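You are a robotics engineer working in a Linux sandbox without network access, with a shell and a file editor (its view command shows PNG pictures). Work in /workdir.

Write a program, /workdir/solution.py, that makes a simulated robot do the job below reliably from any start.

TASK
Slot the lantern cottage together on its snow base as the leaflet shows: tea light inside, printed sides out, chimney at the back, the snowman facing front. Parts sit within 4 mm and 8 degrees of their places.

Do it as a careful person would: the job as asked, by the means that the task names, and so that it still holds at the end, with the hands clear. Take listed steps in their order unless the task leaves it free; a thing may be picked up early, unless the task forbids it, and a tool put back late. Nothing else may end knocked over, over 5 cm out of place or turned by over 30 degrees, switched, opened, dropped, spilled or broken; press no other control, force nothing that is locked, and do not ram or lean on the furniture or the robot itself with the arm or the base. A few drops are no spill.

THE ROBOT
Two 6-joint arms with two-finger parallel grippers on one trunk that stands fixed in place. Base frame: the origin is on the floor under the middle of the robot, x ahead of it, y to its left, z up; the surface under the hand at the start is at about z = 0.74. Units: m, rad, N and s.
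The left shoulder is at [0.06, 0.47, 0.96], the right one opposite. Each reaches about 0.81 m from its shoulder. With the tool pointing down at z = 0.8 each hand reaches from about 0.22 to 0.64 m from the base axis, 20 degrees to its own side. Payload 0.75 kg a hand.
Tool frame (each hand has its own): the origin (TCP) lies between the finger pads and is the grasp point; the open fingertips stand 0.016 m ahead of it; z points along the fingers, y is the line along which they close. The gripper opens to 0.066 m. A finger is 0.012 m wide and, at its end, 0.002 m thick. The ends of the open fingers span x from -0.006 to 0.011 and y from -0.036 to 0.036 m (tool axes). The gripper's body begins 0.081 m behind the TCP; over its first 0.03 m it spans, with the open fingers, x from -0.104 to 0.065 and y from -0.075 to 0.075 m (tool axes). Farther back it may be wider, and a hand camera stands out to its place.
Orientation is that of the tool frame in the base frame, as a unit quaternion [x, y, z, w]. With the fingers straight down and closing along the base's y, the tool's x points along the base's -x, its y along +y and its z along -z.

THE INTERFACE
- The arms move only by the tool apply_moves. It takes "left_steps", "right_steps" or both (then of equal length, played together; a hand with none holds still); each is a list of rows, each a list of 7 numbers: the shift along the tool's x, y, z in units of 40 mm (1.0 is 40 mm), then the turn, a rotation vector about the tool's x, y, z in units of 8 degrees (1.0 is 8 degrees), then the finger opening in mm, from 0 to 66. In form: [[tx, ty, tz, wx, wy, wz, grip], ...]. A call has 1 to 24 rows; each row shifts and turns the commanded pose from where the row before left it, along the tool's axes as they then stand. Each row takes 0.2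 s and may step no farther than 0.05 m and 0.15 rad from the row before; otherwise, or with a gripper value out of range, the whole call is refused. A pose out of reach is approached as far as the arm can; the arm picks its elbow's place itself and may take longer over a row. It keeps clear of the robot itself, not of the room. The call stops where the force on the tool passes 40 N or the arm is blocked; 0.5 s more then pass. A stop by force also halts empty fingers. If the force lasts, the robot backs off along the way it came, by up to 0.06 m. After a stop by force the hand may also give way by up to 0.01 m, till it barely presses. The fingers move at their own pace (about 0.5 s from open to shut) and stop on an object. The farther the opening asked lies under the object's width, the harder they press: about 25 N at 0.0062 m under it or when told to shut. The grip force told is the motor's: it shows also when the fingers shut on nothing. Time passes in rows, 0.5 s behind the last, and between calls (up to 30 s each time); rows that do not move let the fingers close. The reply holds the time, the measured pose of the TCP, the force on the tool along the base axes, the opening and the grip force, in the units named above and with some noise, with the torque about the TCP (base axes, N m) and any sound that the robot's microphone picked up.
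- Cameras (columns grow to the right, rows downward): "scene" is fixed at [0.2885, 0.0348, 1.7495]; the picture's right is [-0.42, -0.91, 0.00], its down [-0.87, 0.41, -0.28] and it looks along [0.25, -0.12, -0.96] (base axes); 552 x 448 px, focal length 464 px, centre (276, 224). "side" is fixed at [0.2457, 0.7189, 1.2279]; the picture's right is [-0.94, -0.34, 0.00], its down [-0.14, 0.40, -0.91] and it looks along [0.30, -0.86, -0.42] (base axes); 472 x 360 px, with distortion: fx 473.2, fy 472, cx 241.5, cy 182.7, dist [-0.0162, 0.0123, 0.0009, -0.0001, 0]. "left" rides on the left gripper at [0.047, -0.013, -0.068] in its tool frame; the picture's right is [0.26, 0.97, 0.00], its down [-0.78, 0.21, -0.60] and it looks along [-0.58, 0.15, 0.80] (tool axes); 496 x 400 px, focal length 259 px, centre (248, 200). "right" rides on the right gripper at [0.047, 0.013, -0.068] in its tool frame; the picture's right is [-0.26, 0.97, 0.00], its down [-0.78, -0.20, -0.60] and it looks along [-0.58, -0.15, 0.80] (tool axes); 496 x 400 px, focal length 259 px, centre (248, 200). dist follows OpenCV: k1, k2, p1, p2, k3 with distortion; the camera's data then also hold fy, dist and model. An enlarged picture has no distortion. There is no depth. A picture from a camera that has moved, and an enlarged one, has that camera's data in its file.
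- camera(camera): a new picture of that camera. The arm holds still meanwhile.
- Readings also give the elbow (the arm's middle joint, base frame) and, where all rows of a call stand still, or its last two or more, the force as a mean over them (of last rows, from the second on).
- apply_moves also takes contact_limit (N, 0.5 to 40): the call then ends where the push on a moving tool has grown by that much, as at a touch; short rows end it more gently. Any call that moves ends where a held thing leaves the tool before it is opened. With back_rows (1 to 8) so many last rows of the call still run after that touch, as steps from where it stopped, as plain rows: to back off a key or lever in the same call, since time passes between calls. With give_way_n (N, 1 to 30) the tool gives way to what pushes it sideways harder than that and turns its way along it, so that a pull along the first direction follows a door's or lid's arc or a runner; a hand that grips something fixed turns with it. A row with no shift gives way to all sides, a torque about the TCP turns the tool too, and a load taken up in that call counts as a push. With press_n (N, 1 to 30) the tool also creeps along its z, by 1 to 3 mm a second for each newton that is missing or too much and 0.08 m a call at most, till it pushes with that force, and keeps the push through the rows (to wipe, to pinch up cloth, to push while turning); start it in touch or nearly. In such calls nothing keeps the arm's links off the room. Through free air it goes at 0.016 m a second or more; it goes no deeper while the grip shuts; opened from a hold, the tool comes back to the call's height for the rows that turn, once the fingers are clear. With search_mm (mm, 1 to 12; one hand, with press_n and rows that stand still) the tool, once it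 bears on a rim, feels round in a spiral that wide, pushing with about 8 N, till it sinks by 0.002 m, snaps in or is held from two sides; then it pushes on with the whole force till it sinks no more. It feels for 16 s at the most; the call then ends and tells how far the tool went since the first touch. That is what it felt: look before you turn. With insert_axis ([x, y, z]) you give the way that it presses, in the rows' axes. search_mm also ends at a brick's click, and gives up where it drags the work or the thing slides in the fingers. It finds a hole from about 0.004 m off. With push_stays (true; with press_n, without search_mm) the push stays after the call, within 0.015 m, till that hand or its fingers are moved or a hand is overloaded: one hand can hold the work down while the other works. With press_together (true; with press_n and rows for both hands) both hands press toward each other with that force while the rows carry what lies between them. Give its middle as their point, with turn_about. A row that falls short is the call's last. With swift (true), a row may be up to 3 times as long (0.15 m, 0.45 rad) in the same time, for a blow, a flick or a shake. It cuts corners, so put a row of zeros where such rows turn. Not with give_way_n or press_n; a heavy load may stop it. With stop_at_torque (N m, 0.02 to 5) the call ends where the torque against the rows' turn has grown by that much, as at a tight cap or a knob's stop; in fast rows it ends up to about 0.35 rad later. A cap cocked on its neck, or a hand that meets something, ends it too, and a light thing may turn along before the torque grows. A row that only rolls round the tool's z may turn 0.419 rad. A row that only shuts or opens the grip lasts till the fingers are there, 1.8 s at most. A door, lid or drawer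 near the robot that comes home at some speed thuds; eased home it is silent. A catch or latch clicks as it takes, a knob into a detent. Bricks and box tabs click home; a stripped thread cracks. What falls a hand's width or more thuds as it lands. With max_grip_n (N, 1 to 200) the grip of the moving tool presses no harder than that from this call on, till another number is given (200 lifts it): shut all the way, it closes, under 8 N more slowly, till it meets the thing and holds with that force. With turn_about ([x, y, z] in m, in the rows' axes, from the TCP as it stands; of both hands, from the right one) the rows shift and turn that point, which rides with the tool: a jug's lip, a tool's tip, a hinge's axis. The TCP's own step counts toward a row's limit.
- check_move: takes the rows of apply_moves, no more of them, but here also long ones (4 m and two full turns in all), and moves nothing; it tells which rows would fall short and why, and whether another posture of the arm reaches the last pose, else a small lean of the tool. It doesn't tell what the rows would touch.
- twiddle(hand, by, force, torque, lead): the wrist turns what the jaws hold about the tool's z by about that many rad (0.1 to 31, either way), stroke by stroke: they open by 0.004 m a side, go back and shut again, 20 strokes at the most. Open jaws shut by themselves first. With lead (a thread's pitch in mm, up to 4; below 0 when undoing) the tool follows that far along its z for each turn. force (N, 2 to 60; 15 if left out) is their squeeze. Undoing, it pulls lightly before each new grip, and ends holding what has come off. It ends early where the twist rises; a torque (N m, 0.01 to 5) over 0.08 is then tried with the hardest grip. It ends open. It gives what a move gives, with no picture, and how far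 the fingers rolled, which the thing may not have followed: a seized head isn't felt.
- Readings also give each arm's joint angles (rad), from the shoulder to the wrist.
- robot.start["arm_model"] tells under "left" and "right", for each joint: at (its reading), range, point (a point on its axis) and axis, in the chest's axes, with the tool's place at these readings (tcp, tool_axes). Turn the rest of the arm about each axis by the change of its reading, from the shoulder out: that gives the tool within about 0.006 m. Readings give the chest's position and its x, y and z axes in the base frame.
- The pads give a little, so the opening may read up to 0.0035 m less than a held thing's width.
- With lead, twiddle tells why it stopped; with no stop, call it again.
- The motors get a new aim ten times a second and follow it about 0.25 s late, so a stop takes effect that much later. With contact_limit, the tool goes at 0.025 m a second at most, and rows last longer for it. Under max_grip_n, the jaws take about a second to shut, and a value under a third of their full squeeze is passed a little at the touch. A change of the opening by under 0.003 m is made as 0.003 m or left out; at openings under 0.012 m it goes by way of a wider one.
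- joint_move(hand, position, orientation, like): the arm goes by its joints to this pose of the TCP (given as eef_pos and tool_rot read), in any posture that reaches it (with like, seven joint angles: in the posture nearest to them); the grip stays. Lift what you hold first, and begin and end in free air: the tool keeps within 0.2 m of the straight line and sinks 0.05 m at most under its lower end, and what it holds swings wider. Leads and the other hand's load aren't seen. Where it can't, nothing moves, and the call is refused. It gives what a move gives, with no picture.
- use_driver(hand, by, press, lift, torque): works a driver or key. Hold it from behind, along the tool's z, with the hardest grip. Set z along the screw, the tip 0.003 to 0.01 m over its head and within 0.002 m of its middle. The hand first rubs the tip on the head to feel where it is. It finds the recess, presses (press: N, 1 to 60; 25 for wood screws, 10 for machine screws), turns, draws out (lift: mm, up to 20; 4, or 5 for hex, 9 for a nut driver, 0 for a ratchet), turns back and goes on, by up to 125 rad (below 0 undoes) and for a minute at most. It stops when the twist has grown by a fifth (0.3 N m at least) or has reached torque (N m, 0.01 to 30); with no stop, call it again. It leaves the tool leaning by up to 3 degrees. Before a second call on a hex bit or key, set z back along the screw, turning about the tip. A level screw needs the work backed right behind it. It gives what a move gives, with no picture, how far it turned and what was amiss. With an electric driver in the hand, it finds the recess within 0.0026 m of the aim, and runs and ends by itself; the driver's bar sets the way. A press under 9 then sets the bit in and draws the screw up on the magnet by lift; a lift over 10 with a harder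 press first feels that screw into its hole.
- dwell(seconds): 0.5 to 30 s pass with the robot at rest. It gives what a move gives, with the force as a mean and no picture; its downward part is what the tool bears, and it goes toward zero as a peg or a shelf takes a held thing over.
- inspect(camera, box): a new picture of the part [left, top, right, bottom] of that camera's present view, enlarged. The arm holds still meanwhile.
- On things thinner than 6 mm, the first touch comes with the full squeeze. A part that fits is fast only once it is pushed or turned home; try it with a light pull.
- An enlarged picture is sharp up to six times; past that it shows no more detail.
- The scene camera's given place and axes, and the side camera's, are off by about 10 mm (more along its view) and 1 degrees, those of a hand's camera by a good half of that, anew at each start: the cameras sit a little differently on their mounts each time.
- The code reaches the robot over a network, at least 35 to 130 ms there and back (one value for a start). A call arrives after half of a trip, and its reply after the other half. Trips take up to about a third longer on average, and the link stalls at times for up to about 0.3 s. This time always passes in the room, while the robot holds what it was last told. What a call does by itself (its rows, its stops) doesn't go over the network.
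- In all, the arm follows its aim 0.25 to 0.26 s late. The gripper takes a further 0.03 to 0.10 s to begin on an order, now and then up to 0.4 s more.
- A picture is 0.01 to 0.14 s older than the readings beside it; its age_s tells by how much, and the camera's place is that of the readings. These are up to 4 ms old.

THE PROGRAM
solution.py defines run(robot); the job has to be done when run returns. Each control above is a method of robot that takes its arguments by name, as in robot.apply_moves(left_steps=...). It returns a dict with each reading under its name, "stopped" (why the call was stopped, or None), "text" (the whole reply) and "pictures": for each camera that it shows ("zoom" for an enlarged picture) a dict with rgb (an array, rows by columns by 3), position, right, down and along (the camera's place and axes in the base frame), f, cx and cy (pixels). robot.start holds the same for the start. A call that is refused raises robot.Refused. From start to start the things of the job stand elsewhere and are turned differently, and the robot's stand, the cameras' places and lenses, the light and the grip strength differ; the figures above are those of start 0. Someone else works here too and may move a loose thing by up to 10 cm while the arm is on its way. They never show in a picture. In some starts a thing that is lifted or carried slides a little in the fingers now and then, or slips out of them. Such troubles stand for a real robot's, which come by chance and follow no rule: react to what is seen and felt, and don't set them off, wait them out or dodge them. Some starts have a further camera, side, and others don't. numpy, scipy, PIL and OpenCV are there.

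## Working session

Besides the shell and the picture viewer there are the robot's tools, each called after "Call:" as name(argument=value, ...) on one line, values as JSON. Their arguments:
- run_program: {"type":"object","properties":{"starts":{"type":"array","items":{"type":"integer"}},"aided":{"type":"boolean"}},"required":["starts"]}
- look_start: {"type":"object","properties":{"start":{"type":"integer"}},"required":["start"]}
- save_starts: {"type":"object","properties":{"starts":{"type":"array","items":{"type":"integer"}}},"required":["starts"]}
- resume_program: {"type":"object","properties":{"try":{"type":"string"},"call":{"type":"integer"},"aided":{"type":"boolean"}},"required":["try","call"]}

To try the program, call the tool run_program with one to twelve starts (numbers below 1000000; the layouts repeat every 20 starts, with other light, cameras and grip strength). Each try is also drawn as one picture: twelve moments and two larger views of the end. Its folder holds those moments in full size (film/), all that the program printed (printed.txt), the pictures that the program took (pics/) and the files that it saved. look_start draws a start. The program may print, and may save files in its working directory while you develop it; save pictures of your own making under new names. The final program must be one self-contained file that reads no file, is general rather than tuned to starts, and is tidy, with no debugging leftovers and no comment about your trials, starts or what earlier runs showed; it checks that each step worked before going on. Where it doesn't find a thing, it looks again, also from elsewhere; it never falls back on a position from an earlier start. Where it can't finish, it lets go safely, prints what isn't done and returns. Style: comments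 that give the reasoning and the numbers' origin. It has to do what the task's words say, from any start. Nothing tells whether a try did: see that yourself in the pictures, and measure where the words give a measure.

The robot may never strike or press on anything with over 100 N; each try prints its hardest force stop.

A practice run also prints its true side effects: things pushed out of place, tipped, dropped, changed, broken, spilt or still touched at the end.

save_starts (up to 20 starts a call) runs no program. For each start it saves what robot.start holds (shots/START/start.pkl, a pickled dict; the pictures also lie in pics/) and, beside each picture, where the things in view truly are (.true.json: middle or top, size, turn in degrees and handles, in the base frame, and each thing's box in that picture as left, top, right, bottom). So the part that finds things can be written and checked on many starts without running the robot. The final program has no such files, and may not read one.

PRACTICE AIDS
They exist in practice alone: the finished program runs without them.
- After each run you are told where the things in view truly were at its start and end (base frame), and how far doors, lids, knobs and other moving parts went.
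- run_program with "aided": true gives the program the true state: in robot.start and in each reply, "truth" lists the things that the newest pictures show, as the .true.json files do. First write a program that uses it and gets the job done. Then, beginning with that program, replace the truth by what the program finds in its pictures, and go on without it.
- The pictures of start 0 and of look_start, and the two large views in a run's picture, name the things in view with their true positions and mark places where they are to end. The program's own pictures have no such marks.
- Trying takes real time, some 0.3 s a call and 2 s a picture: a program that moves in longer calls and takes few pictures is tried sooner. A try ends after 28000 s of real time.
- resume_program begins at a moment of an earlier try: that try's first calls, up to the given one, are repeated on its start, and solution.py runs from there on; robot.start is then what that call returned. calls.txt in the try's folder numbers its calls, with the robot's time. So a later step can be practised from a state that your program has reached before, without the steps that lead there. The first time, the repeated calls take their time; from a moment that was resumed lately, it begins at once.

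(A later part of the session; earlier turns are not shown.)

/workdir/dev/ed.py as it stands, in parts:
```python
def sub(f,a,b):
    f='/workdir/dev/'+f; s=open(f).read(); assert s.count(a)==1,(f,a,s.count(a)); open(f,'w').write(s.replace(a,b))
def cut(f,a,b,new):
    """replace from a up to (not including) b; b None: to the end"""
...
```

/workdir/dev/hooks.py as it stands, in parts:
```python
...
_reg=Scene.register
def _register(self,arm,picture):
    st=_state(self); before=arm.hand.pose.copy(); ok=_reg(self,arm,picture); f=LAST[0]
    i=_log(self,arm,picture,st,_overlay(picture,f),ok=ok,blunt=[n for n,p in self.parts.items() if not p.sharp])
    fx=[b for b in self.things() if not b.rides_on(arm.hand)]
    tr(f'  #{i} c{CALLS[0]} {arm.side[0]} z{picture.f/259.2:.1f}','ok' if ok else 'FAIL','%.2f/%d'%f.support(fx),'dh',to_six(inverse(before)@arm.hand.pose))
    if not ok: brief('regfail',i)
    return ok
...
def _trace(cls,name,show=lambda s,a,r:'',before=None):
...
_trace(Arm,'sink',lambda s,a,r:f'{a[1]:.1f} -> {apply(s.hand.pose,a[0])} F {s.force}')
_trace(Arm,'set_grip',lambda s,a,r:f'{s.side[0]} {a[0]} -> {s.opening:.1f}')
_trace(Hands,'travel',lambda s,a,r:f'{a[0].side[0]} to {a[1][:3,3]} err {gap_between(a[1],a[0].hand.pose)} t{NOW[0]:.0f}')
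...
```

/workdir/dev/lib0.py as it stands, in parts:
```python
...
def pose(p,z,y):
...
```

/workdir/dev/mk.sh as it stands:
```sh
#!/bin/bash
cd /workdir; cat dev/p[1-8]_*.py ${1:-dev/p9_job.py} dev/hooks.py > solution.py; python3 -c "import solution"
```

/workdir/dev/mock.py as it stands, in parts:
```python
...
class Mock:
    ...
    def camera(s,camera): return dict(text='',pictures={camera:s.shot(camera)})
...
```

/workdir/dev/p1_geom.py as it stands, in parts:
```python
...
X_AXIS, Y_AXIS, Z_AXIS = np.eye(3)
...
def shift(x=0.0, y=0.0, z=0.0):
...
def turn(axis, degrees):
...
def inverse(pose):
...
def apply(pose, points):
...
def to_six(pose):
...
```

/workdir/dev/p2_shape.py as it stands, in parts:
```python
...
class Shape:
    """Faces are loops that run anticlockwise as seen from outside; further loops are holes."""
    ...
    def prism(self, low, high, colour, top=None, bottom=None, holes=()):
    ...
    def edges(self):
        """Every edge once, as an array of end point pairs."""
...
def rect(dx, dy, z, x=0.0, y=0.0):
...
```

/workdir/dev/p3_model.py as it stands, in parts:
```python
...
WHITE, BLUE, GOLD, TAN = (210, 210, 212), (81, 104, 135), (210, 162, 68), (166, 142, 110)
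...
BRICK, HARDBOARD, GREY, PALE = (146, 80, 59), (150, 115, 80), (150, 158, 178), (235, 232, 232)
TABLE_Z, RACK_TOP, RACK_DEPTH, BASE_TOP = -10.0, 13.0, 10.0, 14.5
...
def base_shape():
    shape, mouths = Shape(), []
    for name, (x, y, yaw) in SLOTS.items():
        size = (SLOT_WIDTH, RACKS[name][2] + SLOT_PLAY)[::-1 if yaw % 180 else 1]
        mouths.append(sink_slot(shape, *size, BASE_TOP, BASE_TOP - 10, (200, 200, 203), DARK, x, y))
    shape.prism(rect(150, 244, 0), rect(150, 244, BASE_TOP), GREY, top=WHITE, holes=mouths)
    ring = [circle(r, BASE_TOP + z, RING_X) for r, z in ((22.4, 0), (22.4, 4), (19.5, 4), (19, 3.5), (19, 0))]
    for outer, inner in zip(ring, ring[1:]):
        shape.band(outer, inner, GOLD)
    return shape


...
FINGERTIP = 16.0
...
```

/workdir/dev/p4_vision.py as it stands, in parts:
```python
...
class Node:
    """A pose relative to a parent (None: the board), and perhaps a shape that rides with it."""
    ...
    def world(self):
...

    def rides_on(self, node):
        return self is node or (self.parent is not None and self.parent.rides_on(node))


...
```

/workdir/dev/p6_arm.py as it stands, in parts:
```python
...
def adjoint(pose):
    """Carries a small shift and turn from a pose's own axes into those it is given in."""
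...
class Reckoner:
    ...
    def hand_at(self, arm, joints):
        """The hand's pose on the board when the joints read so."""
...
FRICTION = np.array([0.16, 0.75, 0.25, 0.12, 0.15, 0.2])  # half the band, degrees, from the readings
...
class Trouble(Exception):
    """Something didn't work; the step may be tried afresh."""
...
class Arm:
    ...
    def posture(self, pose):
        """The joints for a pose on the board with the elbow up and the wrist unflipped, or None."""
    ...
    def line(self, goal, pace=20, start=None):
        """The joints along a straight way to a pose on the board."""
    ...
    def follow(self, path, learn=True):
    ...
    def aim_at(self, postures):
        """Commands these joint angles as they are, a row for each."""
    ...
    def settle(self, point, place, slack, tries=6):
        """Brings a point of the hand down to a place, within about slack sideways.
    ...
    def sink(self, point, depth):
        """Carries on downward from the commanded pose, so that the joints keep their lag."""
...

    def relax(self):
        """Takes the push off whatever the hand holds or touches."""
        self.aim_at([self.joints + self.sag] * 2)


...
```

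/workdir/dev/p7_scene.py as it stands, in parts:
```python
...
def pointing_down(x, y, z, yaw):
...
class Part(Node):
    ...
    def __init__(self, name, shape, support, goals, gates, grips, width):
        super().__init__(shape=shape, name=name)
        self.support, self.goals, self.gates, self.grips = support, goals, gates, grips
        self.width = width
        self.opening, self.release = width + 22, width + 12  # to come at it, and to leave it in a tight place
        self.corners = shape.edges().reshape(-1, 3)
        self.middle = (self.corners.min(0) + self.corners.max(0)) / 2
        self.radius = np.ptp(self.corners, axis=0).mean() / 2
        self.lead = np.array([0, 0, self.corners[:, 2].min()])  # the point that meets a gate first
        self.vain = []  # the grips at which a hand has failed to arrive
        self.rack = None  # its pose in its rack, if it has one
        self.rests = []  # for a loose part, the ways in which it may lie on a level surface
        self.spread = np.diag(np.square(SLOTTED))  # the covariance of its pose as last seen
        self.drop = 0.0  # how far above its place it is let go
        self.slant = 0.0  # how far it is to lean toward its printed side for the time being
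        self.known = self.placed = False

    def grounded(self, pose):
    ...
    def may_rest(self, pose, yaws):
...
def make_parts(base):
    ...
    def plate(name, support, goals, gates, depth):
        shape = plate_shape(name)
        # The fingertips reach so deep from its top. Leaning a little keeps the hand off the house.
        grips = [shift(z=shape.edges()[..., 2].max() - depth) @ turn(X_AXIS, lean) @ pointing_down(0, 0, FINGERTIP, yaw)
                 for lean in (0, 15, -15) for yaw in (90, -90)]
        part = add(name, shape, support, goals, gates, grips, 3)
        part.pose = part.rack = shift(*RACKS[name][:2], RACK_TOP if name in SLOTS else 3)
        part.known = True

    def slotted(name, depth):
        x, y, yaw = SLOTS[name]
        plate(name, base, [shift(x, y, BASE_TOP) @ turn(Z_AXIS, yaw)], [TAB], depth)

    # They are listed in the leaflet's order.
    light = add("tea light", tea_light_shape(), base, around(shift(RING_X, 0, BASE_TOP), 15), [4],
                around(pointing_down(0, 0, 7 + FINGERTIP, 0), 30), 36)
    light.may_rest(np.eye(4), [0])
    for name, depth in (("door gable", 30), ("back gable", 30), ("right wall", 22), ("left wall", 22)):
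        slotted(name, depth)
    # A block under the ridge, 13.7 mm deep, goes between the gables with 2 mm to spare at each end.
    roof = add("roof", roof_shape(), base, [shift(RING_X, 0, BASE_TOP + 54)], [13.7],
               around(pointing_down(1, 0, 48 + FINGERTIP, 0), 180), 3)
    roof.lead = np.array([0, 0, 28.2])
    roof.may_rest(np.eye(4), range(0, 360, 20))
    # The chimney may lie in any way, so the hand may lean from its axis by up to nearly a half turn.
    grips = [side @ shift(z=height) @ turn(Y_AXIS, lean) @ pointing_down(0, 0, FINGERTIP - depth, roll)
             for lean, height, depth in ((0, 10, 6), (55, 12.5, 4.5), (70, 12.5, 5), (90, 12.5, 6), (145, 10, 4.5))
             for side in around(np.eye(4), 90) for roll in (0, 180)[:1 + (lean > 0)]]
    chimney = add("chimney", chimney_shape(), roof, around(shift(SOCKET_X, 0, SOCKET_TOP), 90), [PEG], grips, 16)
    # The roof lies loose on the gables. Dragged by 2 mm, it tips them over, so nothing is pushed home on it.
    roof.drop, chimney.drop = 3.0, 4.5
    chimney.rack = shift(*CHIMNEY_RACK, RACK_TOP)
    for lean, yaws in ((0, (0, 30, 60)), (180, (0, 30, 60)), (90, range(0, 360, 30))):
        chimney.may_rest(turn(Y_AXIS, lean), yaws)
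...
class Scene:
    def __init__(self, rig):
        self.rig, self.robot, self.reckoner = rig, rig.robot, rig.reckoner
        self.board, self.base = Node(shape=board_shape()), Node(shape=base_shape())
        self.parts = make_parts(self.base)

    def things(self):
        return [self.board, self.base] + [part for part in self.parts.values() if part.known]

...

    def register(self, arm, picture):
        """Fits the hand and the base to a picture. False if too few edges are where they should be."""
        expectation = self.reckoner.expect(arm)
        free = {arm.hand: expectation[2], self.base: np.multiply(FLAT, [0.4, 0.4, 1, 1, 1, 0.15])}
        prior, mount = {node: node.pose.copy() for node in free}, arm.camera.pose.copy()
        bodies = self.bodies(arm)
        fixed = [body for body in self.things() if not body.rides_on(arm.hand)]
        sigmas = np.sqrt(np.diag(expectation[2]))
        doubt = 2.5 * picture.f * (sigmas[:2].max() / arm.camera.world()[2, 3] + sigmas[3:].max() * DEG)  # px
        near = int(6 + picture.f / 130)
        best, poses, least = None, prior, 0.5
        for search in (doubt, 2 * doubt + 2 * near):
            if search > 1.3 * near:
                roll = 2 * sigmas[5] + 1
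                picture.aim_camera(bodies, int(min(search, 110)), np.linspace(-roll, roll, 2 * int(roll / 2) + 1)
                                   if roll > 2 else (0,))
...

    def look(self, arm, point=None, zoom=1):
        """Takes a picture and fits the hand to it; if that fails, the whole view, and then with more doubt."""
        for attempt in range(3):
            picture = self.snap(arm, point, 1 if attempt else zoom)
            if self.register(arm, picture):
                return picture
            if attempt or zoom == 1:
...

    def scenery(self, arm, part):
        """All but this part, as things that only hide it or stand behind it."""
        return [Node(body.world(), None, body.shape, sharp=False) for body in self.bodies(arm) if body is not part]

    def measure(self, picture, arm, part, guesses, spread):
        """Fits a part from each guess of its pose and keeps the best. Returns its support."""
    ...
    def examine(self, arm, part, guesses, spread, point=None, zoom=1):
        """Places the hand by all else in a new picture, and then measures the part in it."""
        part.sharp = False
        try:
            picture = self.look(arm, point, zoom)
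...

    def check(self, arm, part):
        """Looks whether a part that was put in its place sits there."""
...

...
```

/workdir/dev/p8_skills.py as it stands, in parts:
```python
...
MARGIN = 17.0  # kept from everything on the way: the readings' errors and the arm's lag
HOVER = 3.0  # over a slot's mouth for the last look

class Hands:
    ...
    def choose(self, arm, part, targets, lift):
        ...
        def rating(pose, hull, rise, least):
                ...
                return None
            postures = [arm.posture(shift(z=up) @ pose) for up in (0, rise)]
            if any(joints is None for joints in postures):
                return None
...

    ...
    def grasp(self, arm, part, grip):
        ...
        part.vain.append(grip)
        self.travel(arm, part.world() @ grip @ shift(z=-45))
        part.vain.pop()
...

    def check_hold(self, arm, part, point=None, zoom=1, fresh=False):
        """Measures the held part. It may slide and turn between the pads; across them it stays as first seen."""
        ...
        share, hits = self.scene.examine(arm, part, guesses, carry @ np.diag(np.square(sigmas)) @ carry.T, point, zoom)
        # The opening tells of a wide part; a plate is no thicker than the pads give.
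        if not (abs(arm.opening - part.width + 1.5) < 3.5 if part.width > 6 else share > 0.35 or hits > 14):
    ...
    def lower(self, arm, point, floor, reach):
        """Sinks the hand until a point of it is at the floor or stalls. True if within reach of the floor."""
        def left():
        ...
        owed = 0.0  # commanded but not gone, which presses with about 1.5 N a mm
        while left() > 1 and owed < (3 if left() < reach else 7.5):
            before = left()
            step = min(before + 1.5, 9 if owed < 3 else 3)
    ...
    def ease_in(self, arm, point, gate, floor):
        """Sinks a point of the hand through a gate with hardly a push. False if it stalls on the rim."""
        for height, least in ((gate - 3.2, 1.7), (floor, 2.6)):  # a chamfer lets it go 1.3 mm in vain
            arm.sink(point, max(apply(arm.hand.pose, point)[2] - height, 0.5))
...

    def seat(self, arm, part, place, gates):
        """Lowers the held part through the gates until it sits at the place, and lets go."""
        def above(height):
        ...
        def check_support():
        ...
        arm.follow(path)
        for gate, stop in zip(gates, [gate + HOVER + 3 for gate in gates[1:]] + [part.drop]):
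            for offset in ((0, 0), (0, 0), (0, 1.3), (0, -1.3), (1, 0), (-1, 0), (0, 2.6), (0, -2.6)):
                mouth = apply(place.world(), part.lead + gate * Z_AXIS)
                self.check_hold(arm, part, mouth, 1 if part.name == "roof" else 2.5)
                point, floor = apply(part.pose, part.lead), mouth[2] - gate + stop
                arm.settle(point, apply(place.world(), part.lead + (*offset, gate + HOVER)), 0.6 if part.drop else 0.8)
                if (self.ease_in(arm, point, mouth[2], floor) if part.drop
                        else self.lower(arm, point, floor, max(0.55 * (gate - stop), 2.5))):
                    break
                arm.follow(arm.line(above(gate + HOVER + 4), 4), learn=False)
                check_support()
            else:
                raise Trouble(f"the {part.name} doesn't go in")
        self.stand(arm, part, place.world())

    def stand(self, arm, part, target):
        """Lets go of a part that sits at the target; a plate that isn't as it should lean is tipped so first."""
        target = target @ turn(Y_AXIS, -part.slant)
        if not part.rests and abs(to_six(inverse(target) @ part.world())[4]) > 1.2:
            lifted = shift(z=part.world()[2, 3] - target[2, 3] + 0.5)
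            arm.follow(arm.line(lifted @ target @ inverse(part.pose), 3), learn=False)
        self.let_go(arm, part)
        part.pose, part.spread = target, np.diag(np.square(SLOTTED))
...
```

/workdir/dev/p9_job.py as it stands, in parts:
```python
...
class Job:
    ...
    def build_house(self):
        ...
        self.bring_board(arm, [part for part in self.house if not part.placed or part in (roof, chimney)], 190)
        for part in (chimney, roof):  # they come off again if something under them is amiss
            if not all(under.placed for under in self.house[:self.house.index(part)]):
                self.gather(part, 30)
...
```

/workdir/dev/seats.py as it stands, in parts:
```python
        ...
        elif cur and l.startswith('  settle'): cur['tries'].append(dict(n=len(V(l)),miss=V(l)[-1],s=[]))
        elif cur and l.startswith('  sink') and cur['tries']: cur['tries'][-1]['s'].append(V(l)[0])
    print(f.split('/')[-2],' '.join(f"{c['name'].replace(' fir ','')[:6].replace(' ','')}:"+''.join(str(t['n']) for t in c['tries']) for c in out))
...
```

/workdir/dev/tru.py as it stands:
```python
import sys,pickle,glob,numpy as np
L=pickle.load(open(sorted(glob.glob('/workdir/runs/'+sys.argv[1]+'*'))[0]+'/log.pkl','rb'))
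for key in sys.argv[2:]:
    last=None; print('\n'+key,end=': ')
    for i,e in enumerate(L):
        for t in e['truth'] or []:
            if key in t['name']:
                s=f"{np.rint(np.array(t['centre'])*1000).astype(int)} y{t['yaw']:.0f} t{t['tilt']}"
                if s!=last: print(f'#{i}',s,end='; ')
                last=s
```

View /tmp/a.png

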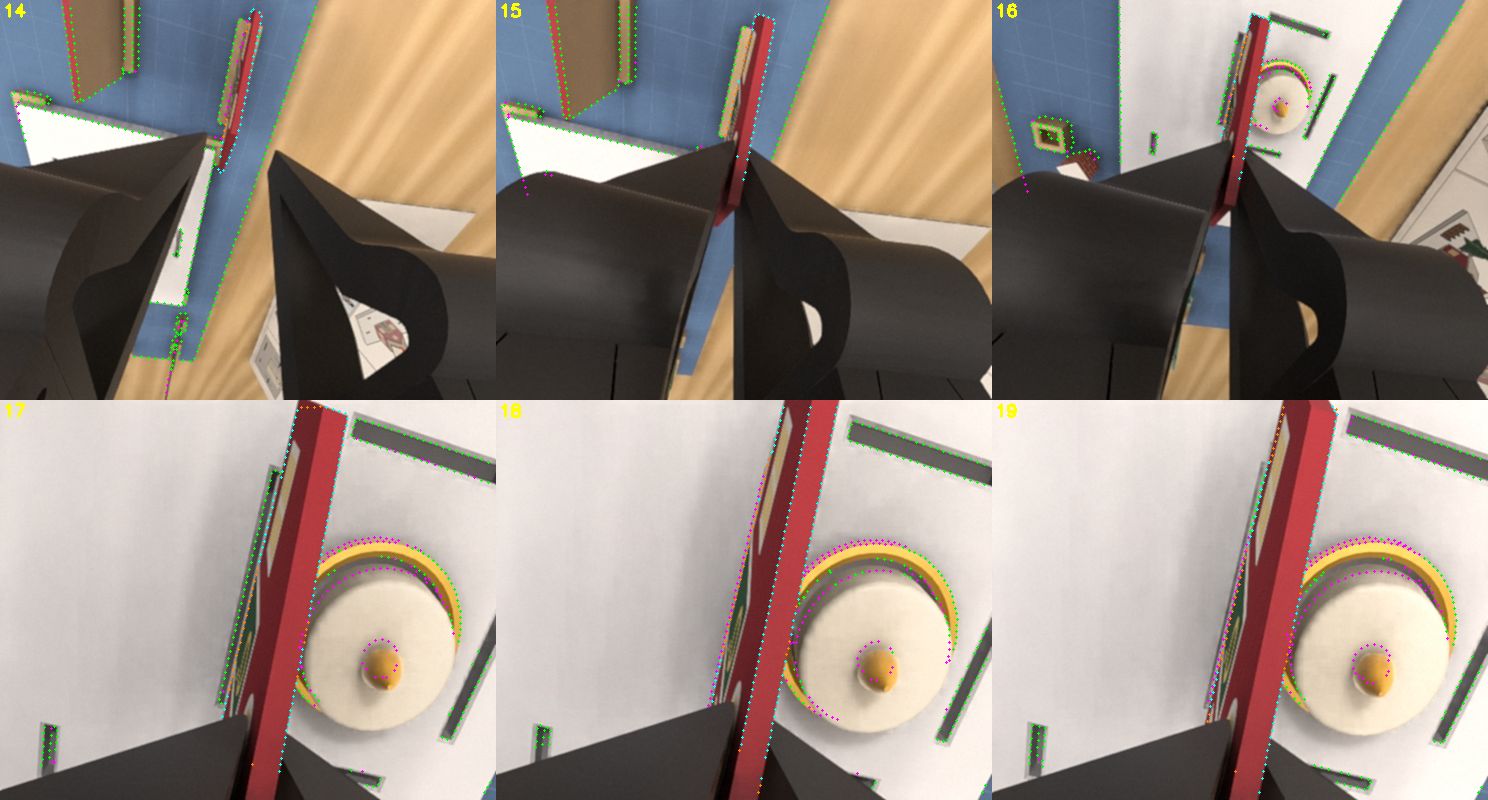

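```bash
cd /workdir && python3 dev/seats.py 029 "gable|wall" | cut -c1-200; python3 dev/bias.py 029 "door gable" "back gable" | cut -c1-250
```

```text
029_start20 teali:222 doorg:4 backg:2 right:2 leftw:2 roof:2 chimne:344432 chimne: roof:2 chimne:2 tallfo:3 shortf:2 tallto:23 shortt:24 snowma:3 fence:2
     door  at [-0.2  0.  -0.9] -> [ 0.5 -0.6  7.4] [ 0.8 -0.6  7.3]
     back  at [-0.3 -0.4 -0.4] -> [-0.3  0.4  9.2] [ 1.1 -0.2  6.1]
     right at [-0.1  0.7 -0.6] -> [0.2 0.8 8.2] [0.5 0.5 5.7]
     left  at [ 0.  -0.3 -1.6] -> [0.  0.3 9.2] [ 0.9 -0.5  5.8]
029_start21 teali:5 doorg:22243333 doorg:23266366 doorg:6666
     door  at [ 0.7 -0.1  0.5] -> [ 1.   0.1 13.8] [ 1.7 -3.2 12.5] [ 1.3 -4.4 12.1]
     door  at [-0.3  0.7  0.2] -> [ 1.6 -0.8 12.2] [ 2.2 -2.2 11.6] [ 2.6 -2.5 11.6]
     door  at [-0.4  0.7 -0.6] -> [ 1.3  0.6 13.1] [ 1.3 -1.3 12.3] [ 2.4 -1.7 12.3]
     door  at [-0.1 -0.1 -0.4] -> [ 1.4 -2.4 12.8] [ 2.5 -3.4 12.6] [ 3.1 -3.7 12.4]
     door  at [ 0.4  0.1 -0.1] -> [ 3.9 -1.2 17.1]
     door  at [0.6 0.1 1. ] -> [ 5.7 -1.8 18.1]
     door  at [-0.1  0.6  0.6] -> [ 4.4 -0.4 17.9]
     door  at [ 1.9 -1.4  2. ] -> [ 5.8 -5.4 19.2]
     door  at [ 0.7 -1.8  3.3] -> [ 3.4 -7.4 20. ]
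     door  at [ 0.1 -2.4  4.3] -> [ 1.4 -7.9 21.2]
     door  at [ 1.7 -1.2  6.7] -> [ 3.7 -4.8 23.5]
     door  at [-0.7 -3.   8.1] -> [ -0.2 -11.7  22.7] [ -0.4 -15.4  20.7] [ -1.1 -16.2  19.7]
029_start27 teali:2 doorg:4 backg:3 right:3 leftw:5 roof:3 chimne:32433 tallfo:2 shortf:2 tallto:22 shortt:13 snowma:2 fence:4
     door  at [ 0.3  0.7 -0.1] -> [0.2 0.  8.8] [ 0.  -0.2  5.7]
     back  at [ 0.1 -0.8  0.2] -> [-0.4 -0.2  7.1] [ 0.2 -0.3  6.2]
     right at [ 0.3  0.5 -0.2] -> [ 0.3 -0.7 10.2] [ 0.1 -0.4  5.9]
     left  at [-1.2 -0.  -0.1] -> [-0.6  0.4  8.3] [-0.7  0.3  5.5]
029_start30 teali:2 doorg:22251663 doorg:23534232 backg:1 right:3 leftw:4 roof:1 chimne:33 tallfo:5 shortf:3 tallto:32 shortt:22 snowma:2 fence:3
     door  at [ 0.5 -0.6 -0.2] -> [ 1.6 -1.5 13.4] [ 1.4 -3.5 12.6] [ 1.4 -6.5 11.1]
     door  at [-0.9  0.8  0.7] -> [ 3.  -1.  17.6]
     door  at [-0.1 -0.3  0.8] -> [ 1.8 -1.7 14.2] [ 1.7 -4.1 12.9] [ 2.9 -4.3 12.7]
     door  at [ 0.5 -0.3  1.7] -> [ 7.3 -2.5 18.4]
     door  at [ 0.1  0.8 -0.2] -> [ 0.7 -4.5 15. ] [ 1.1 -5.5 14.5]
     door  at [ 0.   0.1 -1.4] -> [ 2.5 -0.6 14.1] [ 2.8 -0.9 14.1]
     door  at [-0.4  0.9 -1.2] -> [ 0.7 -2.2 14.5] [ 1.5 -2.9 14.1]
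     door  at [-0.7 -0.5  1.4] -> [ 0.5 -3.5 14.1] [ 1.6 -4.  13.8] [ 2.4 -4.4 13.9]
     back  at [-0.4  0.3  1.4] -> [-0.3  0.  10.5] [0.  0.1 6.8]
     right at [-0.4 -0.8 -0.2] -> [-0.5 -1.6 12.8] [-0.6 -0.7  6. ]
     left  at [-0.1 -0.7 -0.7] -> [-0.1  0.1  8.3] [0.1 0.  5.6]
029_start38 teali:4 doorg:2 backg:2 right:33 leftw:2 roof:5 chimne:41 tallfo:6 shortf:2 tallto:33 shortt:22 snowma:2 fence:2
     door  at [-0.7 -0.1 -0.4] -> [ 1.1 -0.8 13.9] [ 0.7 -0.8  6.1]
     back  at [-0.8  0.6 -0.6] -> [0.2 0.3 7.4] [0.2 0.2 6.6] [ 0.9 -0.1  6.7]
     right at [-0.2 -0.3  1.2] -> [ 1.1 -2.9 14. ] [ 2.3 -4.  13.9] [ 2.4 -4.2 13.8]
     right at [-0.7 -0.9  1.3] -> [0.1 0.4 8.7] [ 0.5 -0.4  6.4]
     left  at [ 0.2  0.4 -0.6] -> [ 1.2  0.1 12.6] [-0.1  0.1  6.6] [0.1 0.  6.1]
029_start39 teali:3 doorg:3 backg:1 right:5 leftw:2 roof:1 chimne:4 tallfo:2 shortf:1 tallto:22 shortt:23 snowma:2 fence:3
     door  at [ 0.9 -0.6  1.4] -> [0.5 0.3 8.5] [0.  0.2 7.2]
     back  at [-0.3  0.7 -0.4] -> [ 0.5 -0.1  9.1] [ 0.9 -0.7  7.2]
     right at [-0.6  1.1 -0.9] -> [ 0.8 -0.2  9.5] [ 1.5 -0.6  6.4]
     left  at [-0.9  0.8  0.3] -> [ 0.6  0.1 11.2] [-0.3  0.3  5.4]
029_start20 door gable #23[-0.   0.2 -0.9] y-0.9 t1.2/1; #24[-0.1  0.5  0.3] y-0.8 t0.5/1;
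029_start21 door gable #16[ 0.7 -0.2  0.2] y0.0 t0.8/1; #17[ 0.5 -0.2  0.9] y0.1 t1.2/1; #18[ 0.5 -0.9  1.3] y0.2 t3.2/5;
029_start27 door gable #21[ 0.5 -0.2 -0.8] y-0.2 t0.9/1; #22[ 0.9  0.7 -0.8] y0.0 t0.2/0;
029_start30 door gable #16[ 0.6 -1.2  0.5] y0.4 t0.9/1; #17[-0.4 -2.6  0.7] y-0.0 t1.2/1; #18[-0.3 -3.5  2.1] y0.1 t4.8/7;
029_start38 door gable #25[ 0.3 -0.1  0.4] y0.1 t0.6/0; #26[-0.2 -0.7  0.3] y-0.2 t1.1/0;
029_start39 door gable #16[ 0.7 -0.3 -0.3] y-0.8 t0.6/0; #17[ 0.8 -0.2 -0.1] y-0.1 t0.4/1;
door gable [ 0.3 -0.6  0.3] [0.4 1.1 0.8]
029_start20 back gable #28[-0.1 -0.  -0.3] y-0.9 t1.0/1; #29[-0.1 -0.5  0.2] y-0.8 t0.5/1;
029_start27 back gable #26[ 0.4  0.6 -1. ] y-0.4 t1.4/2; #27[-0.3  0.5  0.3] y0.1 t0.7/1;
029_start30 back gable #42[-0.4  0.1 -0.1] y0.6 t1.7/2; #43[-0.8  0.4  0.8] y0.1 t0.4/0;
029_start38 back gable #30[-0.6  0.2 -0.5] y-0.7 t1.1/1; #31[ 0.1 -0.2  0.9] y-0.1 t0.2/1;
029_start39 back gable #21[ 0.1 -0.8 -0.9] y-0.7 t1.5/2; #22[ 1.  -0.4  0.2] y-0.8 t0.0/0;
back gable [-0.1 -0.  -0. ] [0.5 0.4 0.6]
```

```bash
cd /workdir && python3 dev/seats.py 029 "chimney|tea" | cut -c1-200; grep -v "^  #" runs/030_start20/trace.txt | cut -c1-220 | head -12
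```

```text
029_start20 teali:222 doorg:4 backg:2 right:2 leftw:2 roof:2 chimne:344432 chimne: roof:2 chimne:2 tallfo:3 shortf:2 tallto:23 shortt:24 snowma:3 fence:2
     tea l at [ 0.4 -0.4 -0.3] -> [ 1.5 -0.5 20.4] [ 1.5 -0.5 19.8]
     tea l at [-0.3  0.7  0.7] -> [ 1.  -0.5 18.5] [ 1.3 -0.6 18.3]
     tea l at [-0.3  0.2  0.7] -> [ 1.2  0.5 17.4] [ 1.2  0.4 17.4] [ 1.8  0.1 16.8]
     chimn at [-0.4 -0.4 -1.8] -> [  0.6  -1.4 130.1]
     chimn at [-0.2 -0.1  0.4] -> [  0.2  -1.3 128.3]
     chimn at [-0.2 -0.3  0.2] -> [ -1.1   0.8 127.9]
     chimn at [ 0.   0.3 -0.2] -> [ -0.6  -2.4 129.6]
     chimn at [0.3 0.4 0.3] -> [  0.3  -0.1 126.3] [  0.7  -0.4 126.2]
029_start21 teali:5 doorg:22243333 doorg:23266366 doorg:6666
     tea l at [0.1 0.1 0.3] -> [ 0.6 -0.4 15.6] [ 0.8 -0.7 15.5]
029_start27 teali:2 doorg:4 backg:3 right:3 leftw:5 roof:3 chimne:32433 tallfo:2 shortf:2 tallto:22 shortt:13 snowma:2 fence:4
     tea l at [ 0.  -0.6 -1.1] -> [ 0.3 -0.2 14.9]
     chimn at [ 0.7 -0.   0.4] -> [ -0.1  -2.4 128.3]
     chimn at [-0.6  0.4  0.2] -> [  0.3  -0.7 127.9]
     chimn at [-0.1 -0.1 -0.6] -> [  0.    1.  128.1]
     chimn at [ 0.4 -0.5  0.9] -> [ -1.   -1.7 129. ]
029_start30 teali:2 doorg:22251663 doorg:23534232 backg:1 right:3 leftw:4 roof:1 chimne:33 tallfo:5 shortf:3 tallto:32 shortt:22 snowma:2 fence:3
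     tea l at [-0.8  0.8 -0.7] -> [ 1.6 -0.6 15.4]
     chimn at [0.  0.5 0.7] -> [  1.7   0.7 129.2]
     chimn at [ 0.  -0.6  1.4] -> [  0.7   0.1 124.4] [  0.9   0.  124.1]
029_start38 teali:4 doorg:2 backg:2 right:33 leftw:2 roof:5 chimne:41 tallfo:6 shortf:2 tallto:33 shortt:22 snowma:2 fence:2
     tea l at [ 0.3 -0.2 -1.2] -> [ 1.  -0.9 14.6]
     chimn at [-0.4  0.6 -0.3] -> [ -1.    0.8 128.6]
     chimn at [0.2 0.4 1.5] -> [ -0.7   0.6 126.7] [ -0.3   0.4 123.7]
029_start39 teali:3 doorg:3 backg:1 right:5 leftw:2 roof:1 chimne:4 tallfo:2 shortf:1 tallto:22 shortt:23 snowma:2 fence:3
     tea l at [ 0.6 -0.2  0.4] -> [ 0.5 -0.3 13.8]
     chimn at [-0.1  0.2  0.4] -> [ -1.3  -0.2 124.3] [ -1.2  -0.4 124.3]
A left [35.1 44.2 49.6  0.4 86.4 35.1] [0.06, -0.73, 0.1, -0.49, -0.07, -0.03] [[-5.55, -7.84, -0.0], [-1.1, 0.77, -9.6], [-3.57, 2.51, -5.2], [-2.3, -3.28, 0.03], [-3.28, 2.31, 0.02]]
A right [ 40.8  33.2  79.6   0.1  67.  -49.4] [-0.07, -0.62, 0.75, 0.02, -0.64, -0.2] [[-5.61, 6.49, 0.0], [-2.22, -1.91, -8.58], [-5.11, -4.4, -4.84], [-2.83, 3.29, 0.01], [-3.57, -3.07, -0.01]]
A fast l land [ 0.6 -0.1  6.8] [0.88, 0.85] q [0.09, 0.11, 0.05] [0.14, 0.33, 0.15] drift [0.58, -1.04] [1.05, 0.55] z [-8.4 -2.6] [-1.8 -8.3] [-1.6 -4.8] [-5.8 -6.7] [-0.7 -5.9]
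A fast r land [2.3 1.1 2.1] [1.19, 0.88] q [0.08, 0.5, 0.19] [0.07, 0.19, 0.11] drift [-0.1, 1.6] [0.13, 0.36] z [-4.6 -5.1] [-3.6 -6.8] [-3.5 -6.2] [-5.5 -5. ] [-5.2 -6.4]
A slow l land [ 1.2 -1.1  3. ] [1.19, 0.62] q [0.21, 0.42, -0.03] [0.16, 0.29, 0.19] drift [0.44, -0.9] [0.6, 0.33] z [-1.5 -7.9] [-1.8 -6.6] [-4.1 -5.9] [-4.1 -5.8] [-1.3 -5.1]
A slow r land [2.  0.8 2.9] [1.04, 0.37] q [0.14, 0.41, 0.15] [0.09, 0.11, 0.15] drift [0.14, 1.11] [0.46, 0.23] z [-5.2 -5.7] [-6.4 -4.9] [-6.  -4.5] [-4.4 -6.5] [-5.2 -5.8]
A ctr l land [ 2.4 -1.6  0.9] [0.86, 0.79] q [0.14, 0.75, -0.01] [0.18, 0.21, 0.16] drift [3.71, -2.92] [0.5, 0.37] z [-4.1 -8.8] [-5.  -7.8] [-3.8 -7. ] [-3.5 -8.6] [-3.2 -8.3]
A ctr r land [1.  0.3 2.8] [0.76, 0.77] q [0.12, 0.16, 0.11] [0.07, 0.19, 0.14] drift [-0.07, 0.43] [0.65, 0.61] z [-6.5 -3.8] [-5.8 -5.7] [-5.4 -6.8] [-5.5 -5. ] [-6.4 -4.9]
A big l land [ 3.  -1.8  0.6] [0.8, 0.53] q [0.12, 0.93, 0.06] [0.14, 0.31, 0.11] drift [0.44, -0.58] [0.84, 0.66] z [-1.1 -6.5] [-0.9 -7. ] [-4.2 -3.9] [-1.3 -3.4] [-0.2 -2.5]
A big r land [1.3 0.4 2.6] [0.71, 0.56] q [0.12, 0.21, 0.13] [0.11, 0.11, 0.11] drift [0.4, 1.26] [0.71, 0.6] z [-7.2 -5.4] [-6.8 -6. ] [-6.7 -5.6] [-6.5 -5.1] [-5.9 -5.6]
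B left [ 46.8  31.6  82.7  -0.2  65.5 136.8] [0.31, -0.18, -0.54, -0.08, 0.47, 0.34] [[-6.13, -5.78, 0.0], [-2.26, 2.4, -8.42], [-4.94, 5.25, -4.79], [-3.36, -3.15, -0.01], [-3.46, 3.69, -0.02]]
B right [36.4 23.  87.4  0.2 69.7 36.4] [-0.41, -0.67, 0.3, -0.29, -0.08, -0.39] [[-4.71, 6.35, -0.0], [-1.72, -1.27, -7.9], [-5.26, -3.88, -4.89], [-2.62, 3.56, 0.02], [-3.79, -2.79, 0.01]]
```

```bash
cd /workdir && for s in 20 21 27 30 38 39; do grep -n "tea light 0\.\|let_go" runs/029_start$s/trace.txt | sed 's/dh.*|//' | awk '/let_go/{n++} n<2' | tail -7 | cut -c1-120; echo; done; python3 dev/tru.py 029_start20 "tea light" | cut -c1-600
```

```text
26:let_go c27 t43 err [ 129.3 -270.3   67.7   -0.4   -0.    -0.1]
42:  #14 c48 l z1.0 ok 0.86/325  tea light 0.98/46 [-0.4  0.3  0.  -0.  -0.  -0.2]
44:  #15 c52 l z1.0 ok 0.85/232  tea light 0.85/58 [-0.1  0.3 -0.   0.2  0.1 -0. ]
47:  #16 c54 l z1.0 ok 0.86/271  tea light 0.41/24 [ 0.  -0.1 -0.1 -0.1 -0.1 -0. ]
48:  #17 c56 l z2.5 ok 0.77/258  tea light 0.31/47 [-0.8  1.3  1.8  1.9  1.1  0. ]
52:  #18 c62 l z2.5 ok 0.74/247  tea light 0.37/53 [ 0.1 -0.2  0.3 -4.  -2.3 -0. ]
56:  #19 c68 l z2.5 ok 0.78/272  tea light 0.39/54 [-0.1  0.1  0.3 -0.2 -0.1 -0. ]

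27:  #9 c33 l z1.0 ok 0.83/178  tea light 0.93/55 [-0.2  0.1  0.1 -0.   0.   0.1]
29:  #10 c37 l z1.0 ok 1.00/105  tea light 0.69/51 [ 0.3  0.4  1.9  0.1 -0.  -0. ]
32:  #11 c39 l z1.0 ok 0.92/289  tea light 0.59/33 [ 0.   0.1 -0.   0.2 -0.1 -0. ]
33:  #12 c41 l z2.5 ok 0.76/228  tea light 0.33/53 [ 0.5  0.8  0.6  2.  -1.1 -0. ]
37:let_go c48 t81 err [-0.8  1.4 -1.  -2.6 -1.3 -0.4]
39:  #13 c52 l z1.0 ok 0.90/363  tea light 0.51/23 [ 0.2  0.9 -0.3 -0.7  0.2  0.1]

31:let_go c34 t48 err [ 130.5 -250.2   68.3   -0.     0.  -179.8]
47:  #14 c56 l z1.0 ok 0.81/237  tea light 0.96/49 [-0.3 -0.1  0.  -0.   0.  -0.5]
50:  #15 c61 l z1.0 ok 0.86/144  tea light 0.94/60 [-0.3 -0.8  1.  -0.3  0.2 -0. ]
53:  #16 c63 l z1.0 ok 0.92/259  tea light 0.50/27 [ 0.1  0.2  0.1  0.6 -0.3  0. ]
54:  #17 c65 l z2.5 ok 0.66/192  tea light 0.35/46 [ 0.2  0.4 -0.2  1.  -0.6 -0. ]

27:  #9 c35 l z1.0 ok 0.76/110  tea light 0.69/47 [-1.3 -0.1  0.1  0.  -0.  -2.1]
30:  #10 c40 l z1.0 ok 0.73/111  tea light 0.88/74 [ 1.   0.4  3.4  0.2 -0.2 -0. ]
33:  #11 c42 l z1.0 ok 0.83/251  tea light 0.40/25 [ 0.   0.   0.1  0.  -0.1 -0. ]
34:  #12 c44 l z2.5 ok 0.67/159  tea light 0.30/50 [ 0.7  0.5  0.1  0.8 -1.4  0. ]
37:let_go c47 t85 err [-1.1  0.7 -0.9 -0.4  0.9 -0.3]
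39:  #13 c51 l z1.0 ok 0.86/276  tea light 0.74/28 [ 0.9 -0.4 -0.1  0.2  0.2 -0.1]

33:let_go c33 t50 err [170.1 114.5 123.9 -89.8  -0.2   0.1]
49:  #18 c55 l z1.0 ok 0.85/145  tea light 0.96/50 [-0.5 -0.   0.  -0.   0.  -0.7]
52:  #19 c62 l z1.0 ok 0.87/145  tea light 0.86/67 [-0.7 -0.5  1.4 -0.2  0.2  0. ]
55:  #20 c64 l z1.0 ok 0.94/289  tea light 0.58/35 [ 0.1  0.1 -0.1  0.2 -0.3 -0. ]
56:  #21 c66 l z2.5 ok 0.78/231  tea light 0.37/56 [-0.2 -0.   0.1 -0.4  0.8  0. ]

27:  #9 c35 l z1.0 ok 0.86/286  tea light 0.93/51 [-0.1 -0.1  0.  -0.  -0.1 -0.3]
30:  #10 c41 l z1.0 ok 0.90/188  tea light 0.79/61 [ 1.  -0.5  1.  -0.1 -0.1 -0. ]
33:  #11 c43 l z1.0 ok 0.86/251  tea light 0.35/20 [-0.2  0.1  0.1  0.1  0.2 -0. ]
34:  #12 c45 l z2.5 ok 0.64/202  tea light 0.26/40 [-2.4  1.3 -5.2  2.2  3.9  0. ]
37:let_go c49 t90 err [-1.4 -0.1  0.7  1.  -3.8  0.1]
39:  #13 c53 l z1.0 ok 0.88/269  tea light 0.82/33 [-0.6  0.5 -0.1  0.  -0.4 -0.1]


tea light: #0 [450 127 767] y114 t0; #12 [334 316 767] y115 t0; #15 [333 318 797] y115 t0; #16 [481 155 795] y100 t1; #17 [480 150 790] y100 t1; #18 [482 150 788] y100 t8; #19 [482 148 789] y100 t3; #20 [482 149 781] y100 t0; #36 [481 149 781] y100 t0; #42 [482 149 781] y100 t0; #50 [481 149 781] y100 t0; #52 [482 149 781] y100 t0; #115 [ 479 -241  781] y99 t0; #153 [580 -48 781] y101 t0; 
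```

```bash
cd /workdir && grep -h "^grasp" runs/029*/trace.txt runs/mock*/trace.txt | sed 's/grasp c[0-9]* t[0-9]* //' | sort | uniq -c; mkdir -p bak/c && cp dev/p[1-9]_*.py dev/hooks.py bak/c/
```

```text
     11 back gable lean 0
      1 back gable lean 16
      6 back gable lean 4
      3 back gable lean 5
     11 chimney lean 0
      4 chimney lean 1
      1 chimney lean 2
      1 chimney lean 35
      1 chimney lean 4
     10 door gable lean 0
      4 door gable lean 4
      5 door gable lean 5
      1 door gable lean 6
      1 fence lean 0
      8 fence lean 15
      9 left wall lean 0
      1 left wall lean 4
      1 left wall lean 5
      9 right wall lean 0
     11 roof lean 0
      4 roof lean 1
      4 roof lean 6
      9 short fir foot lean 15
      9 short fir top lean 15
      1 snowman lean 0
      9 snowman lean 15
      9 tall fir foot lean 0
      9 tall fir top lean 0
     10 tea light lean 0
```

```bash
cd /workdir && cat > /tmp/e1.py <<'EOF'
import sys; sys.path.insert(0,'/workdir/dev')
from ed import *
# ring apart
sub('p3_model.py','''    shape.prism(rect(150, 244, 0), rect(150, 244, BASE_TOP), GREY, top=WHITE, holes=mouths)
    ring = [circle''','''    return shape.prism(rect(150, 244, 0), rect(150, 244, BASE_TOP), GREY, top=WHITE, holes=mouths)


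def ring_shape():
    shape = Shape()
    ring = [circle''')
sub('p4_vision.py','''    def rides_on(self, node):''','''    def blunt(self):
        return Node(self.pose, self.parent, self.shape, sharp=False)

    def rides_on(self, node):''')
sub('p7_scene.py','''        self.parts = make_parts(self.base)

    def things(self):
        return [self.board, self.base] + [part''','''        self.ring = Node(parent=self.base, shape=ring_shape(), sharp=False)  # its shading misleads
        self.parts = make_parts(self.base)

    def things(self):
        return [self.board, self.base, self.ring] + [part''')
sub('p7_scene.py','''    def register(self, arm, picture):
        """Fits the hand and the base to a picture. False if too few edges are where they should be."""
''','''    def register(self, arm, picture, unsure=None):
        """Fits the hand and the base to a picture. False if too few edges are where they should be."""
''')
sub('p7_scene.py','''        bodies = self.bodies(arm)
        fixed = [body for body in self.things() if not body.rides_on(arm.hand)]
''','''        light = self.parts["tea light"]  # it hardly stands out from the snow
        bodies = [body.blunt() if body is unsure or body is light and light.placed else body for body in self.bodies(arm)]
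        fixed = [body for body in self.things() if not body.rides_on(arm.hand)]
''')
sub('p7_scene.py','''    def look(self, arm, point=None, zoom=1):''','''    def look(self, arm, point=None, zoom=1, unsure=None):''')
sub('p7_scene.py','''if self.register(arm, picture):''','''if self.register(arm, picture, unsure):''')
sub('p7_scene.py','''[Node(body.world(), None, body.shape, sharp=False) for body in self.bodies(arm) if body is not part]''','''[body.blunt() for body in self.bodies(arm) if body is not part]''')
cut('p7_scene.py','''        part.sharp = False
        try:''','''    def check(self''','''        return self.measure(self.look(arm, point, zoom, part), arm, part, guesses, spread)

''')
sub('p7_scene.py','''        self.drop = 0.0 ''','''        self.zoom = 2.5  # for the last look before it goes in
        self.drop = 0.0 ''')
sub('p7_scene.py','''    roof.may_rest(np.eye(4), range(0, 360, 20))
''','''    roof.may_rest(np.eye(4), range(0, 360, 20))
    roof.zoom = light.zoom = 1  # enlarged, one fills the view and the other's faint edges get lost
''')
sub('p7_scene.py','''        # The fingertips reach so deep from its top. Leaning a little keeps the hand off the house.
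        grips = [shift(z=shape.edges()[..., 2].max() - depth) @ turn(X_AXIS, lean) @ pointing_down(0, 0, FINGERTIP, yaw)
                 for lean in (0, 15, -15) for yaw in (90, -90)]
''','''        # The fingertips reach so deep from its top. Leaning a little keeps the hand off the house.
        # A gable is taken off its middle, or the camera would stand over its edge and miss its lower corner.
        top = shift(z=shape.edges()[..., 2].max() - depth)
        grips = [top @ turn(X_AXIS, lean) @ pointing_down(0, 0, FINGERTIP, yaw) @ shift(12 * ("gable" in name))
                 for lean in (0, 15, -15) for yaw in (90, -90)]
''')
sub('p7_scene.py','''(("door gable", 30), ("back gable", 30),''','''(("door gable", 33), ("back gable", 33),''')
# arm
sub('p6_arm.py','''    def relax(self):''','''    def dip(self, point, depth):
        """Goes down, or up, by the shoulder alone. The other joints stay put, so a point keeps its line."""
        step, lag = np.eye(6)[1], self.lag().copy()
        rate = (apply(self.rig.reckoner.hand_at(self, self.joints + step), point) - apply(self.hand.pose, point))[2]
        way = np.sign(-depth / rate)
        lag[1] = self.sag[1] + way * max(way * (lag[1] - self.sag[1]), FRICTION[1])
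        self.aim_at([self.joints + lag - share * depth / rate * step
                     for share in np.linspace(0, 1, int(abs(depth) / 2.5) + 2)[1:]])

    def relax(self):''')
# skills
sub('p8_skills.py','''            postures = [arm.posture(shift(z=up) @ pose) for up in (0, rise)]
''','''            postures = [arm.posture(way) for way in (pose, shift(z=rise) @ pose, pose @ shift(z=-APPROACH * least))]
''')
sub('p8_skills.py','''part.world() @ grip @ shift(z=-45))''','''part.world() @ grip @ shift(z=-APPROACH))''')
sub('p8_skills.py','''HOVER = 3.0  #''','''APPROACH = 45.0  # behind a grip, for the look before it
HOVER = 3.0  #''')
cut('p8_skills.py','''    def check_hold(''','''        # The opening tells''','''    def check_hold(self, arm, part, point=None, fresh=False):
        """Measures the held part, with a close look at a point if one is given.

        It may slide and turn between the pads; across them it stays as first seen.
        """
        carry, pads = adjoint(inverse(part.pose)), shift(z=FINGERTIP / 2)
        sigmas = [1.5, 0.3, 2, 0.4, 1.5, 0.5] if fresh else [1.5, 0.15, 2, 0.2, 2, 0.2]
        slips = [np.eye(4), shift(*arm.hand.pose[2, :3] * -6)]
        slips += [pads @ turn(Y_AXIS, angle) @ inverse(pads) for angle in (5, -5) if part.knocked]
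        share, hits = self.scene.examine(arm, part, [slip @ part.pose for slip in slips],
                                         carry @ np.diag(np.square(sigmas)) @ carry.T, point, 1 if point is None else part.zoom)
        part.knocked = False
''')
sub('p7_scene.py','''        self.known = self.placed = False
''','''        self.knocked = False  # it has met a rim since it was last seen, which may have turned it in the fingers
        self.known = self.placed = False
''')
cut('p8_skills.py','''        while left() > 1 and owed''','''            before = left()''','''        while left() > 1 and owed < (3 if left() < reach else 6):
''')
cut('p8_skills.py','''        for height, least in ((gate - 3.2''','''    def seat(''','''        def depth():
            return gate - apply(arm.hand.pose, point)[2]

        arm.dip(point, 3.2 - depth())
        for short_of in (-0.8, -0.8, 2.6):  # the shoulder often sticks at first; on the rim it gets one push only
            if depth() < short_of:
                arm.dip(point, 2.2)
        if 1.7 < depth() < gate - floor - 1.5:  # a chamfer lets it go 1.3 mm in vain
            arm.sink(point, gate - floor - depth())
        return depth() > 2.6

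''')
cut('p8_skills.py','''        for gate, stop in zip(gates''','''            else:
                raise Trouble(f"the {part.name} doesn't go in")''','''        for gate, stop in zip(gates, [gate + HOVER + 3 for gate in gates[1:]] + [part.drop]):
            for offset in ((0, 0), (0, 0), (0, 1.3), (0, -1.3), (1, 0), (-1, 0), (0, 2.6), (0, -2.6)):
                for _ in range(3):  # the hand turns with the part if that has turned in the fingers
                    mouth = apply(place.world(), part.lead + gate * Z_AXIS)
                    # The look takes in the part's near corner, too.
                    self.check_hold(arm, part, mouth + (arm.camera.world()[:3, 3] - mouth) * [0.3, 0.3, 0])
                    if abs(to_six(inverse(place.world()) @ part.world())[3]) < 2.5:
                        break
                    arm.follow(arm.line(above(gate + HOVER + 3), 4))
                point, floor = apply(part.pose, part.lead), mouth[2] - gate + stop
                arm.settle(point, apply(place.world(), part.lead + (*offset, gate + HOVER)), 0.6 if part.drop else 0.8)
                if (self.ease_in(arm, point, mouth[2], floor) if part.drop
                        else self.lower(arm, point, floor, max(0.55 * (gate - stop), 2.5))):
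                    break
                part.knocked = True
                rise = mouth[2] + HOVER + 4 - apply(arm.hand.pose, point)[2]
                if part.drop:
                    arm.dip(point, -rise - 2)
                else:
                    arm.follow(arm.line(shift(z=rise) @ arm.hand.pose, 4), learn=False)
                check_support()
''')
sub('p9_job.py','''            if not all(under.placed for under in self.house[:self.house.index(part)]):''','''            if not all(under.placed for under in self.house[:self.house.index(part) + 1]):''')
sub('p9_job.py','''they come off again if something under them is amiss''','''they come off again if they or what is under them are amiss''')
s=open('/workdir/dev/hooks.py').read()
s=s.replace("def _register(self,arm,picture):","def _register(self,arm,picture,unsure=None):").replace("ok=_reg(self,arm,picture);","ok=_reg(self,arm,picture,unsure);").replace("blunt=[n for n,p in self.parts.items() if not p.sharp]","blunt=[n for n,p in self.parts.items() if p is unsure]")
s=s.replace("_trace(Arm,'set_grip'","_trace(Arm,'dip',lambda s,a,r:f'{a[1]:.1f} -> {apply(s.hand.pose,a[0])} F {s.force}')\n_trace(Arm,'set_grip'")
open('/workdir/dev/hooks.py','w').write(s)
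s=open('/workdir/dev/seats.py').read().replace("l.startswith('  sink')","l.startswith(('  sink','  dip'))"); open('/workdir/dev/seats.py','w').write(s)
EOF
python3 /tmp/e1.py && bash dev/mk.sh && export OMP_NUM_THREADS=1 && echo 0 18 | xargs -n1 -P2 python3 dev/mock.py
```

```text
c479 PRINT The cottage is built.
{'apply_moves': 13, 'camera': 7, 'inspect': 1} placed 13 real 225 cpu 221 sim 660 calls 479 pics 147
layout 0 sim 660 close {'[456.3 150.8 7': 10, 'fence [-55.4  ': 11} maxerr [1.  1.2 0.  1.  1.6 1.3] ['456.3 150.8 751.', ' 456.3 -224.2  7', '556.3 -39.2 751.', '456.3 150.8 751.', '556.3 -39.2 751.']
c480 PRINT The cottage is built.
{'apply_moves': 14, 'camera': 7, 'inspect': 1} placed 13 real 225 cpu 222 sim 658 calls 480 pics 147
layout 18 sim 658 close {'[405.2  96.7 7': 10, 'short fir top ': 11, 'snowman [-52. ': 11, 'fence [-55.6  ': 11} maxerr [0.6 1.2 0.  1.2 1.5 1.8] ['405.2  96.7 751.', ' 405.2 -168.3  7', '505.2 -38.3 751.', '405.2  86.7 751.', '505.2 -38.3 751.']
```

```bash
cd /workdir && grep -n "sits.*False\|^slide\|^review\|^grasp\|\*\*\*" runs/mock0_/trace.txt | cut -c1-140 | tail -32; n=$(grep -n "^review" runs/mock0_/trace.txt | sed -n 4p | cut -d: -f1); sed -n "$n,+16p" runs/mock0_/trace.txt | cut -c1-200
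```

```text
124:  sits c139 door gable False [ 3.3 -0.1  0.   0.   4.4 -0.3]
126:  sits c139 back gable False [-3.1  0.1  0.1  0.1 -4.2  0.1]
134:  sits c142 door gable False [ 3.4 -0.6  0.2  0.3  4.2 -0.1]
136:  sits c142 back gable False [-2.7 -0.7 -0.5  0.3 -4.   0.5]
138:grasp c142 t189 door gable lean 4
146:grasp c151 t200 back gable lean 4
154:review c160 t211 
166:grasp c163 t214 roof lean 1
182:grasp c179 t236 chimney lean 0
200:review c196 t256 
212:slide c199 t260 [ 456.3 -224.2  751.9    0.1    0.1    0.2]
220:grasp c216 t287 tall fir foot lean 0
237:grasp c235 t316 short fir foot lean 15
253:grasp c254 t343 tall fir top lean 0
278:grasp c281 t377 short fir top lean 15
302:grasp c306 t408 snowman lean 15
318:grasp c324 t431 fence lean 15
334:slide c341 t453 [556.3 -39.2 751.9   0.1   0.1   0.2]
342:review c357 t483 
348:  sits c361 back gable False [-1.5  0.9  0.   0.8 -2.2  0.2]
368:  sits c364 back gable False [-2.9  0.9  0.1  1.  -4.2  0. ]
370:slide c364 t492 [456.3 150.8 751.9   0.1   0.1   0.2]
378:grasp c379 t512 chimney lean 1
393:grasp c396 t543 roof lean 1
408:grasp c411 t567 back gable lean 4
416:review c419 t579 
428:grasp c422 t581 roof lean 1
444:grasp c439 t603 chimney lean 0
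462:review c456 t625 
474:slide c459 t629 [556.3 -39.2 751.9   0.1   0.1   0.2]
482:review c474 t649 
508:*** PRINT The cottage is built.
review c357 t483 
  travel c359 r to [  7.6 -98.8 208.3] err [-0. -0.  0. -0. -0. -0.] t490
  #104 c360 r z1.0 ok 0.93/336 dh [ 0.1  0.9  0.4 -0.2 -0.1  0.3]
  #105 c361 r z2.4 | door gable 1.00/4 [-0.  -0.   0.  -0.   0.1 -0. ]
  sits c361 door gable True [ 0.2  0.8  0.1 -0.1  0.4 -0.1]
  # | back gable 0.69/18 [ 0.1  0.5 -0.3  0.9 -2.5 -0.3]
  sits c361 back gable False [-1.5  0.9  0.   0.8 -2.2  0.2]
  # | roof 0.97/173 [ 0.4  0.3 -0.3 -0.2 -0.1 -0.5]
  sits c361 roof True [ 0.8 -0.9  0.8 -1.2 -0.7  0.5]
  # | chimney 1.00/12 [ 0.2 -0.3 -0.3  0.2  0.1 -0.1]
  sits c361 chimney True [ 1.3  0.2  0.8 -0.9 -0.3  1.1]
  #106 c361 r z1.0 | tall fir foot 0.00/0 [ 0.   0.   0.  -0.  -0.8  0. ]
  sits c361 tall fir foot True [-0.2 -0.2 -0.2  0.6 -0.8  0.4]
  # | short fir foot 1.00/3 [ 0.2  0.2  0.1 -0.3 -0.1  0. ]
  sits c361 short fir foot True [ 0.7  0.4 -0.2 -0.  -0.4  0.2]
  # | tall fir top 0.95/18 [ 0.  -0.   0.  -0.1 -0.  -0.1]
  sits c361 tall fir top True [-0.5 -0.5 -0.3  0.6 -0.8 -0.2]
```

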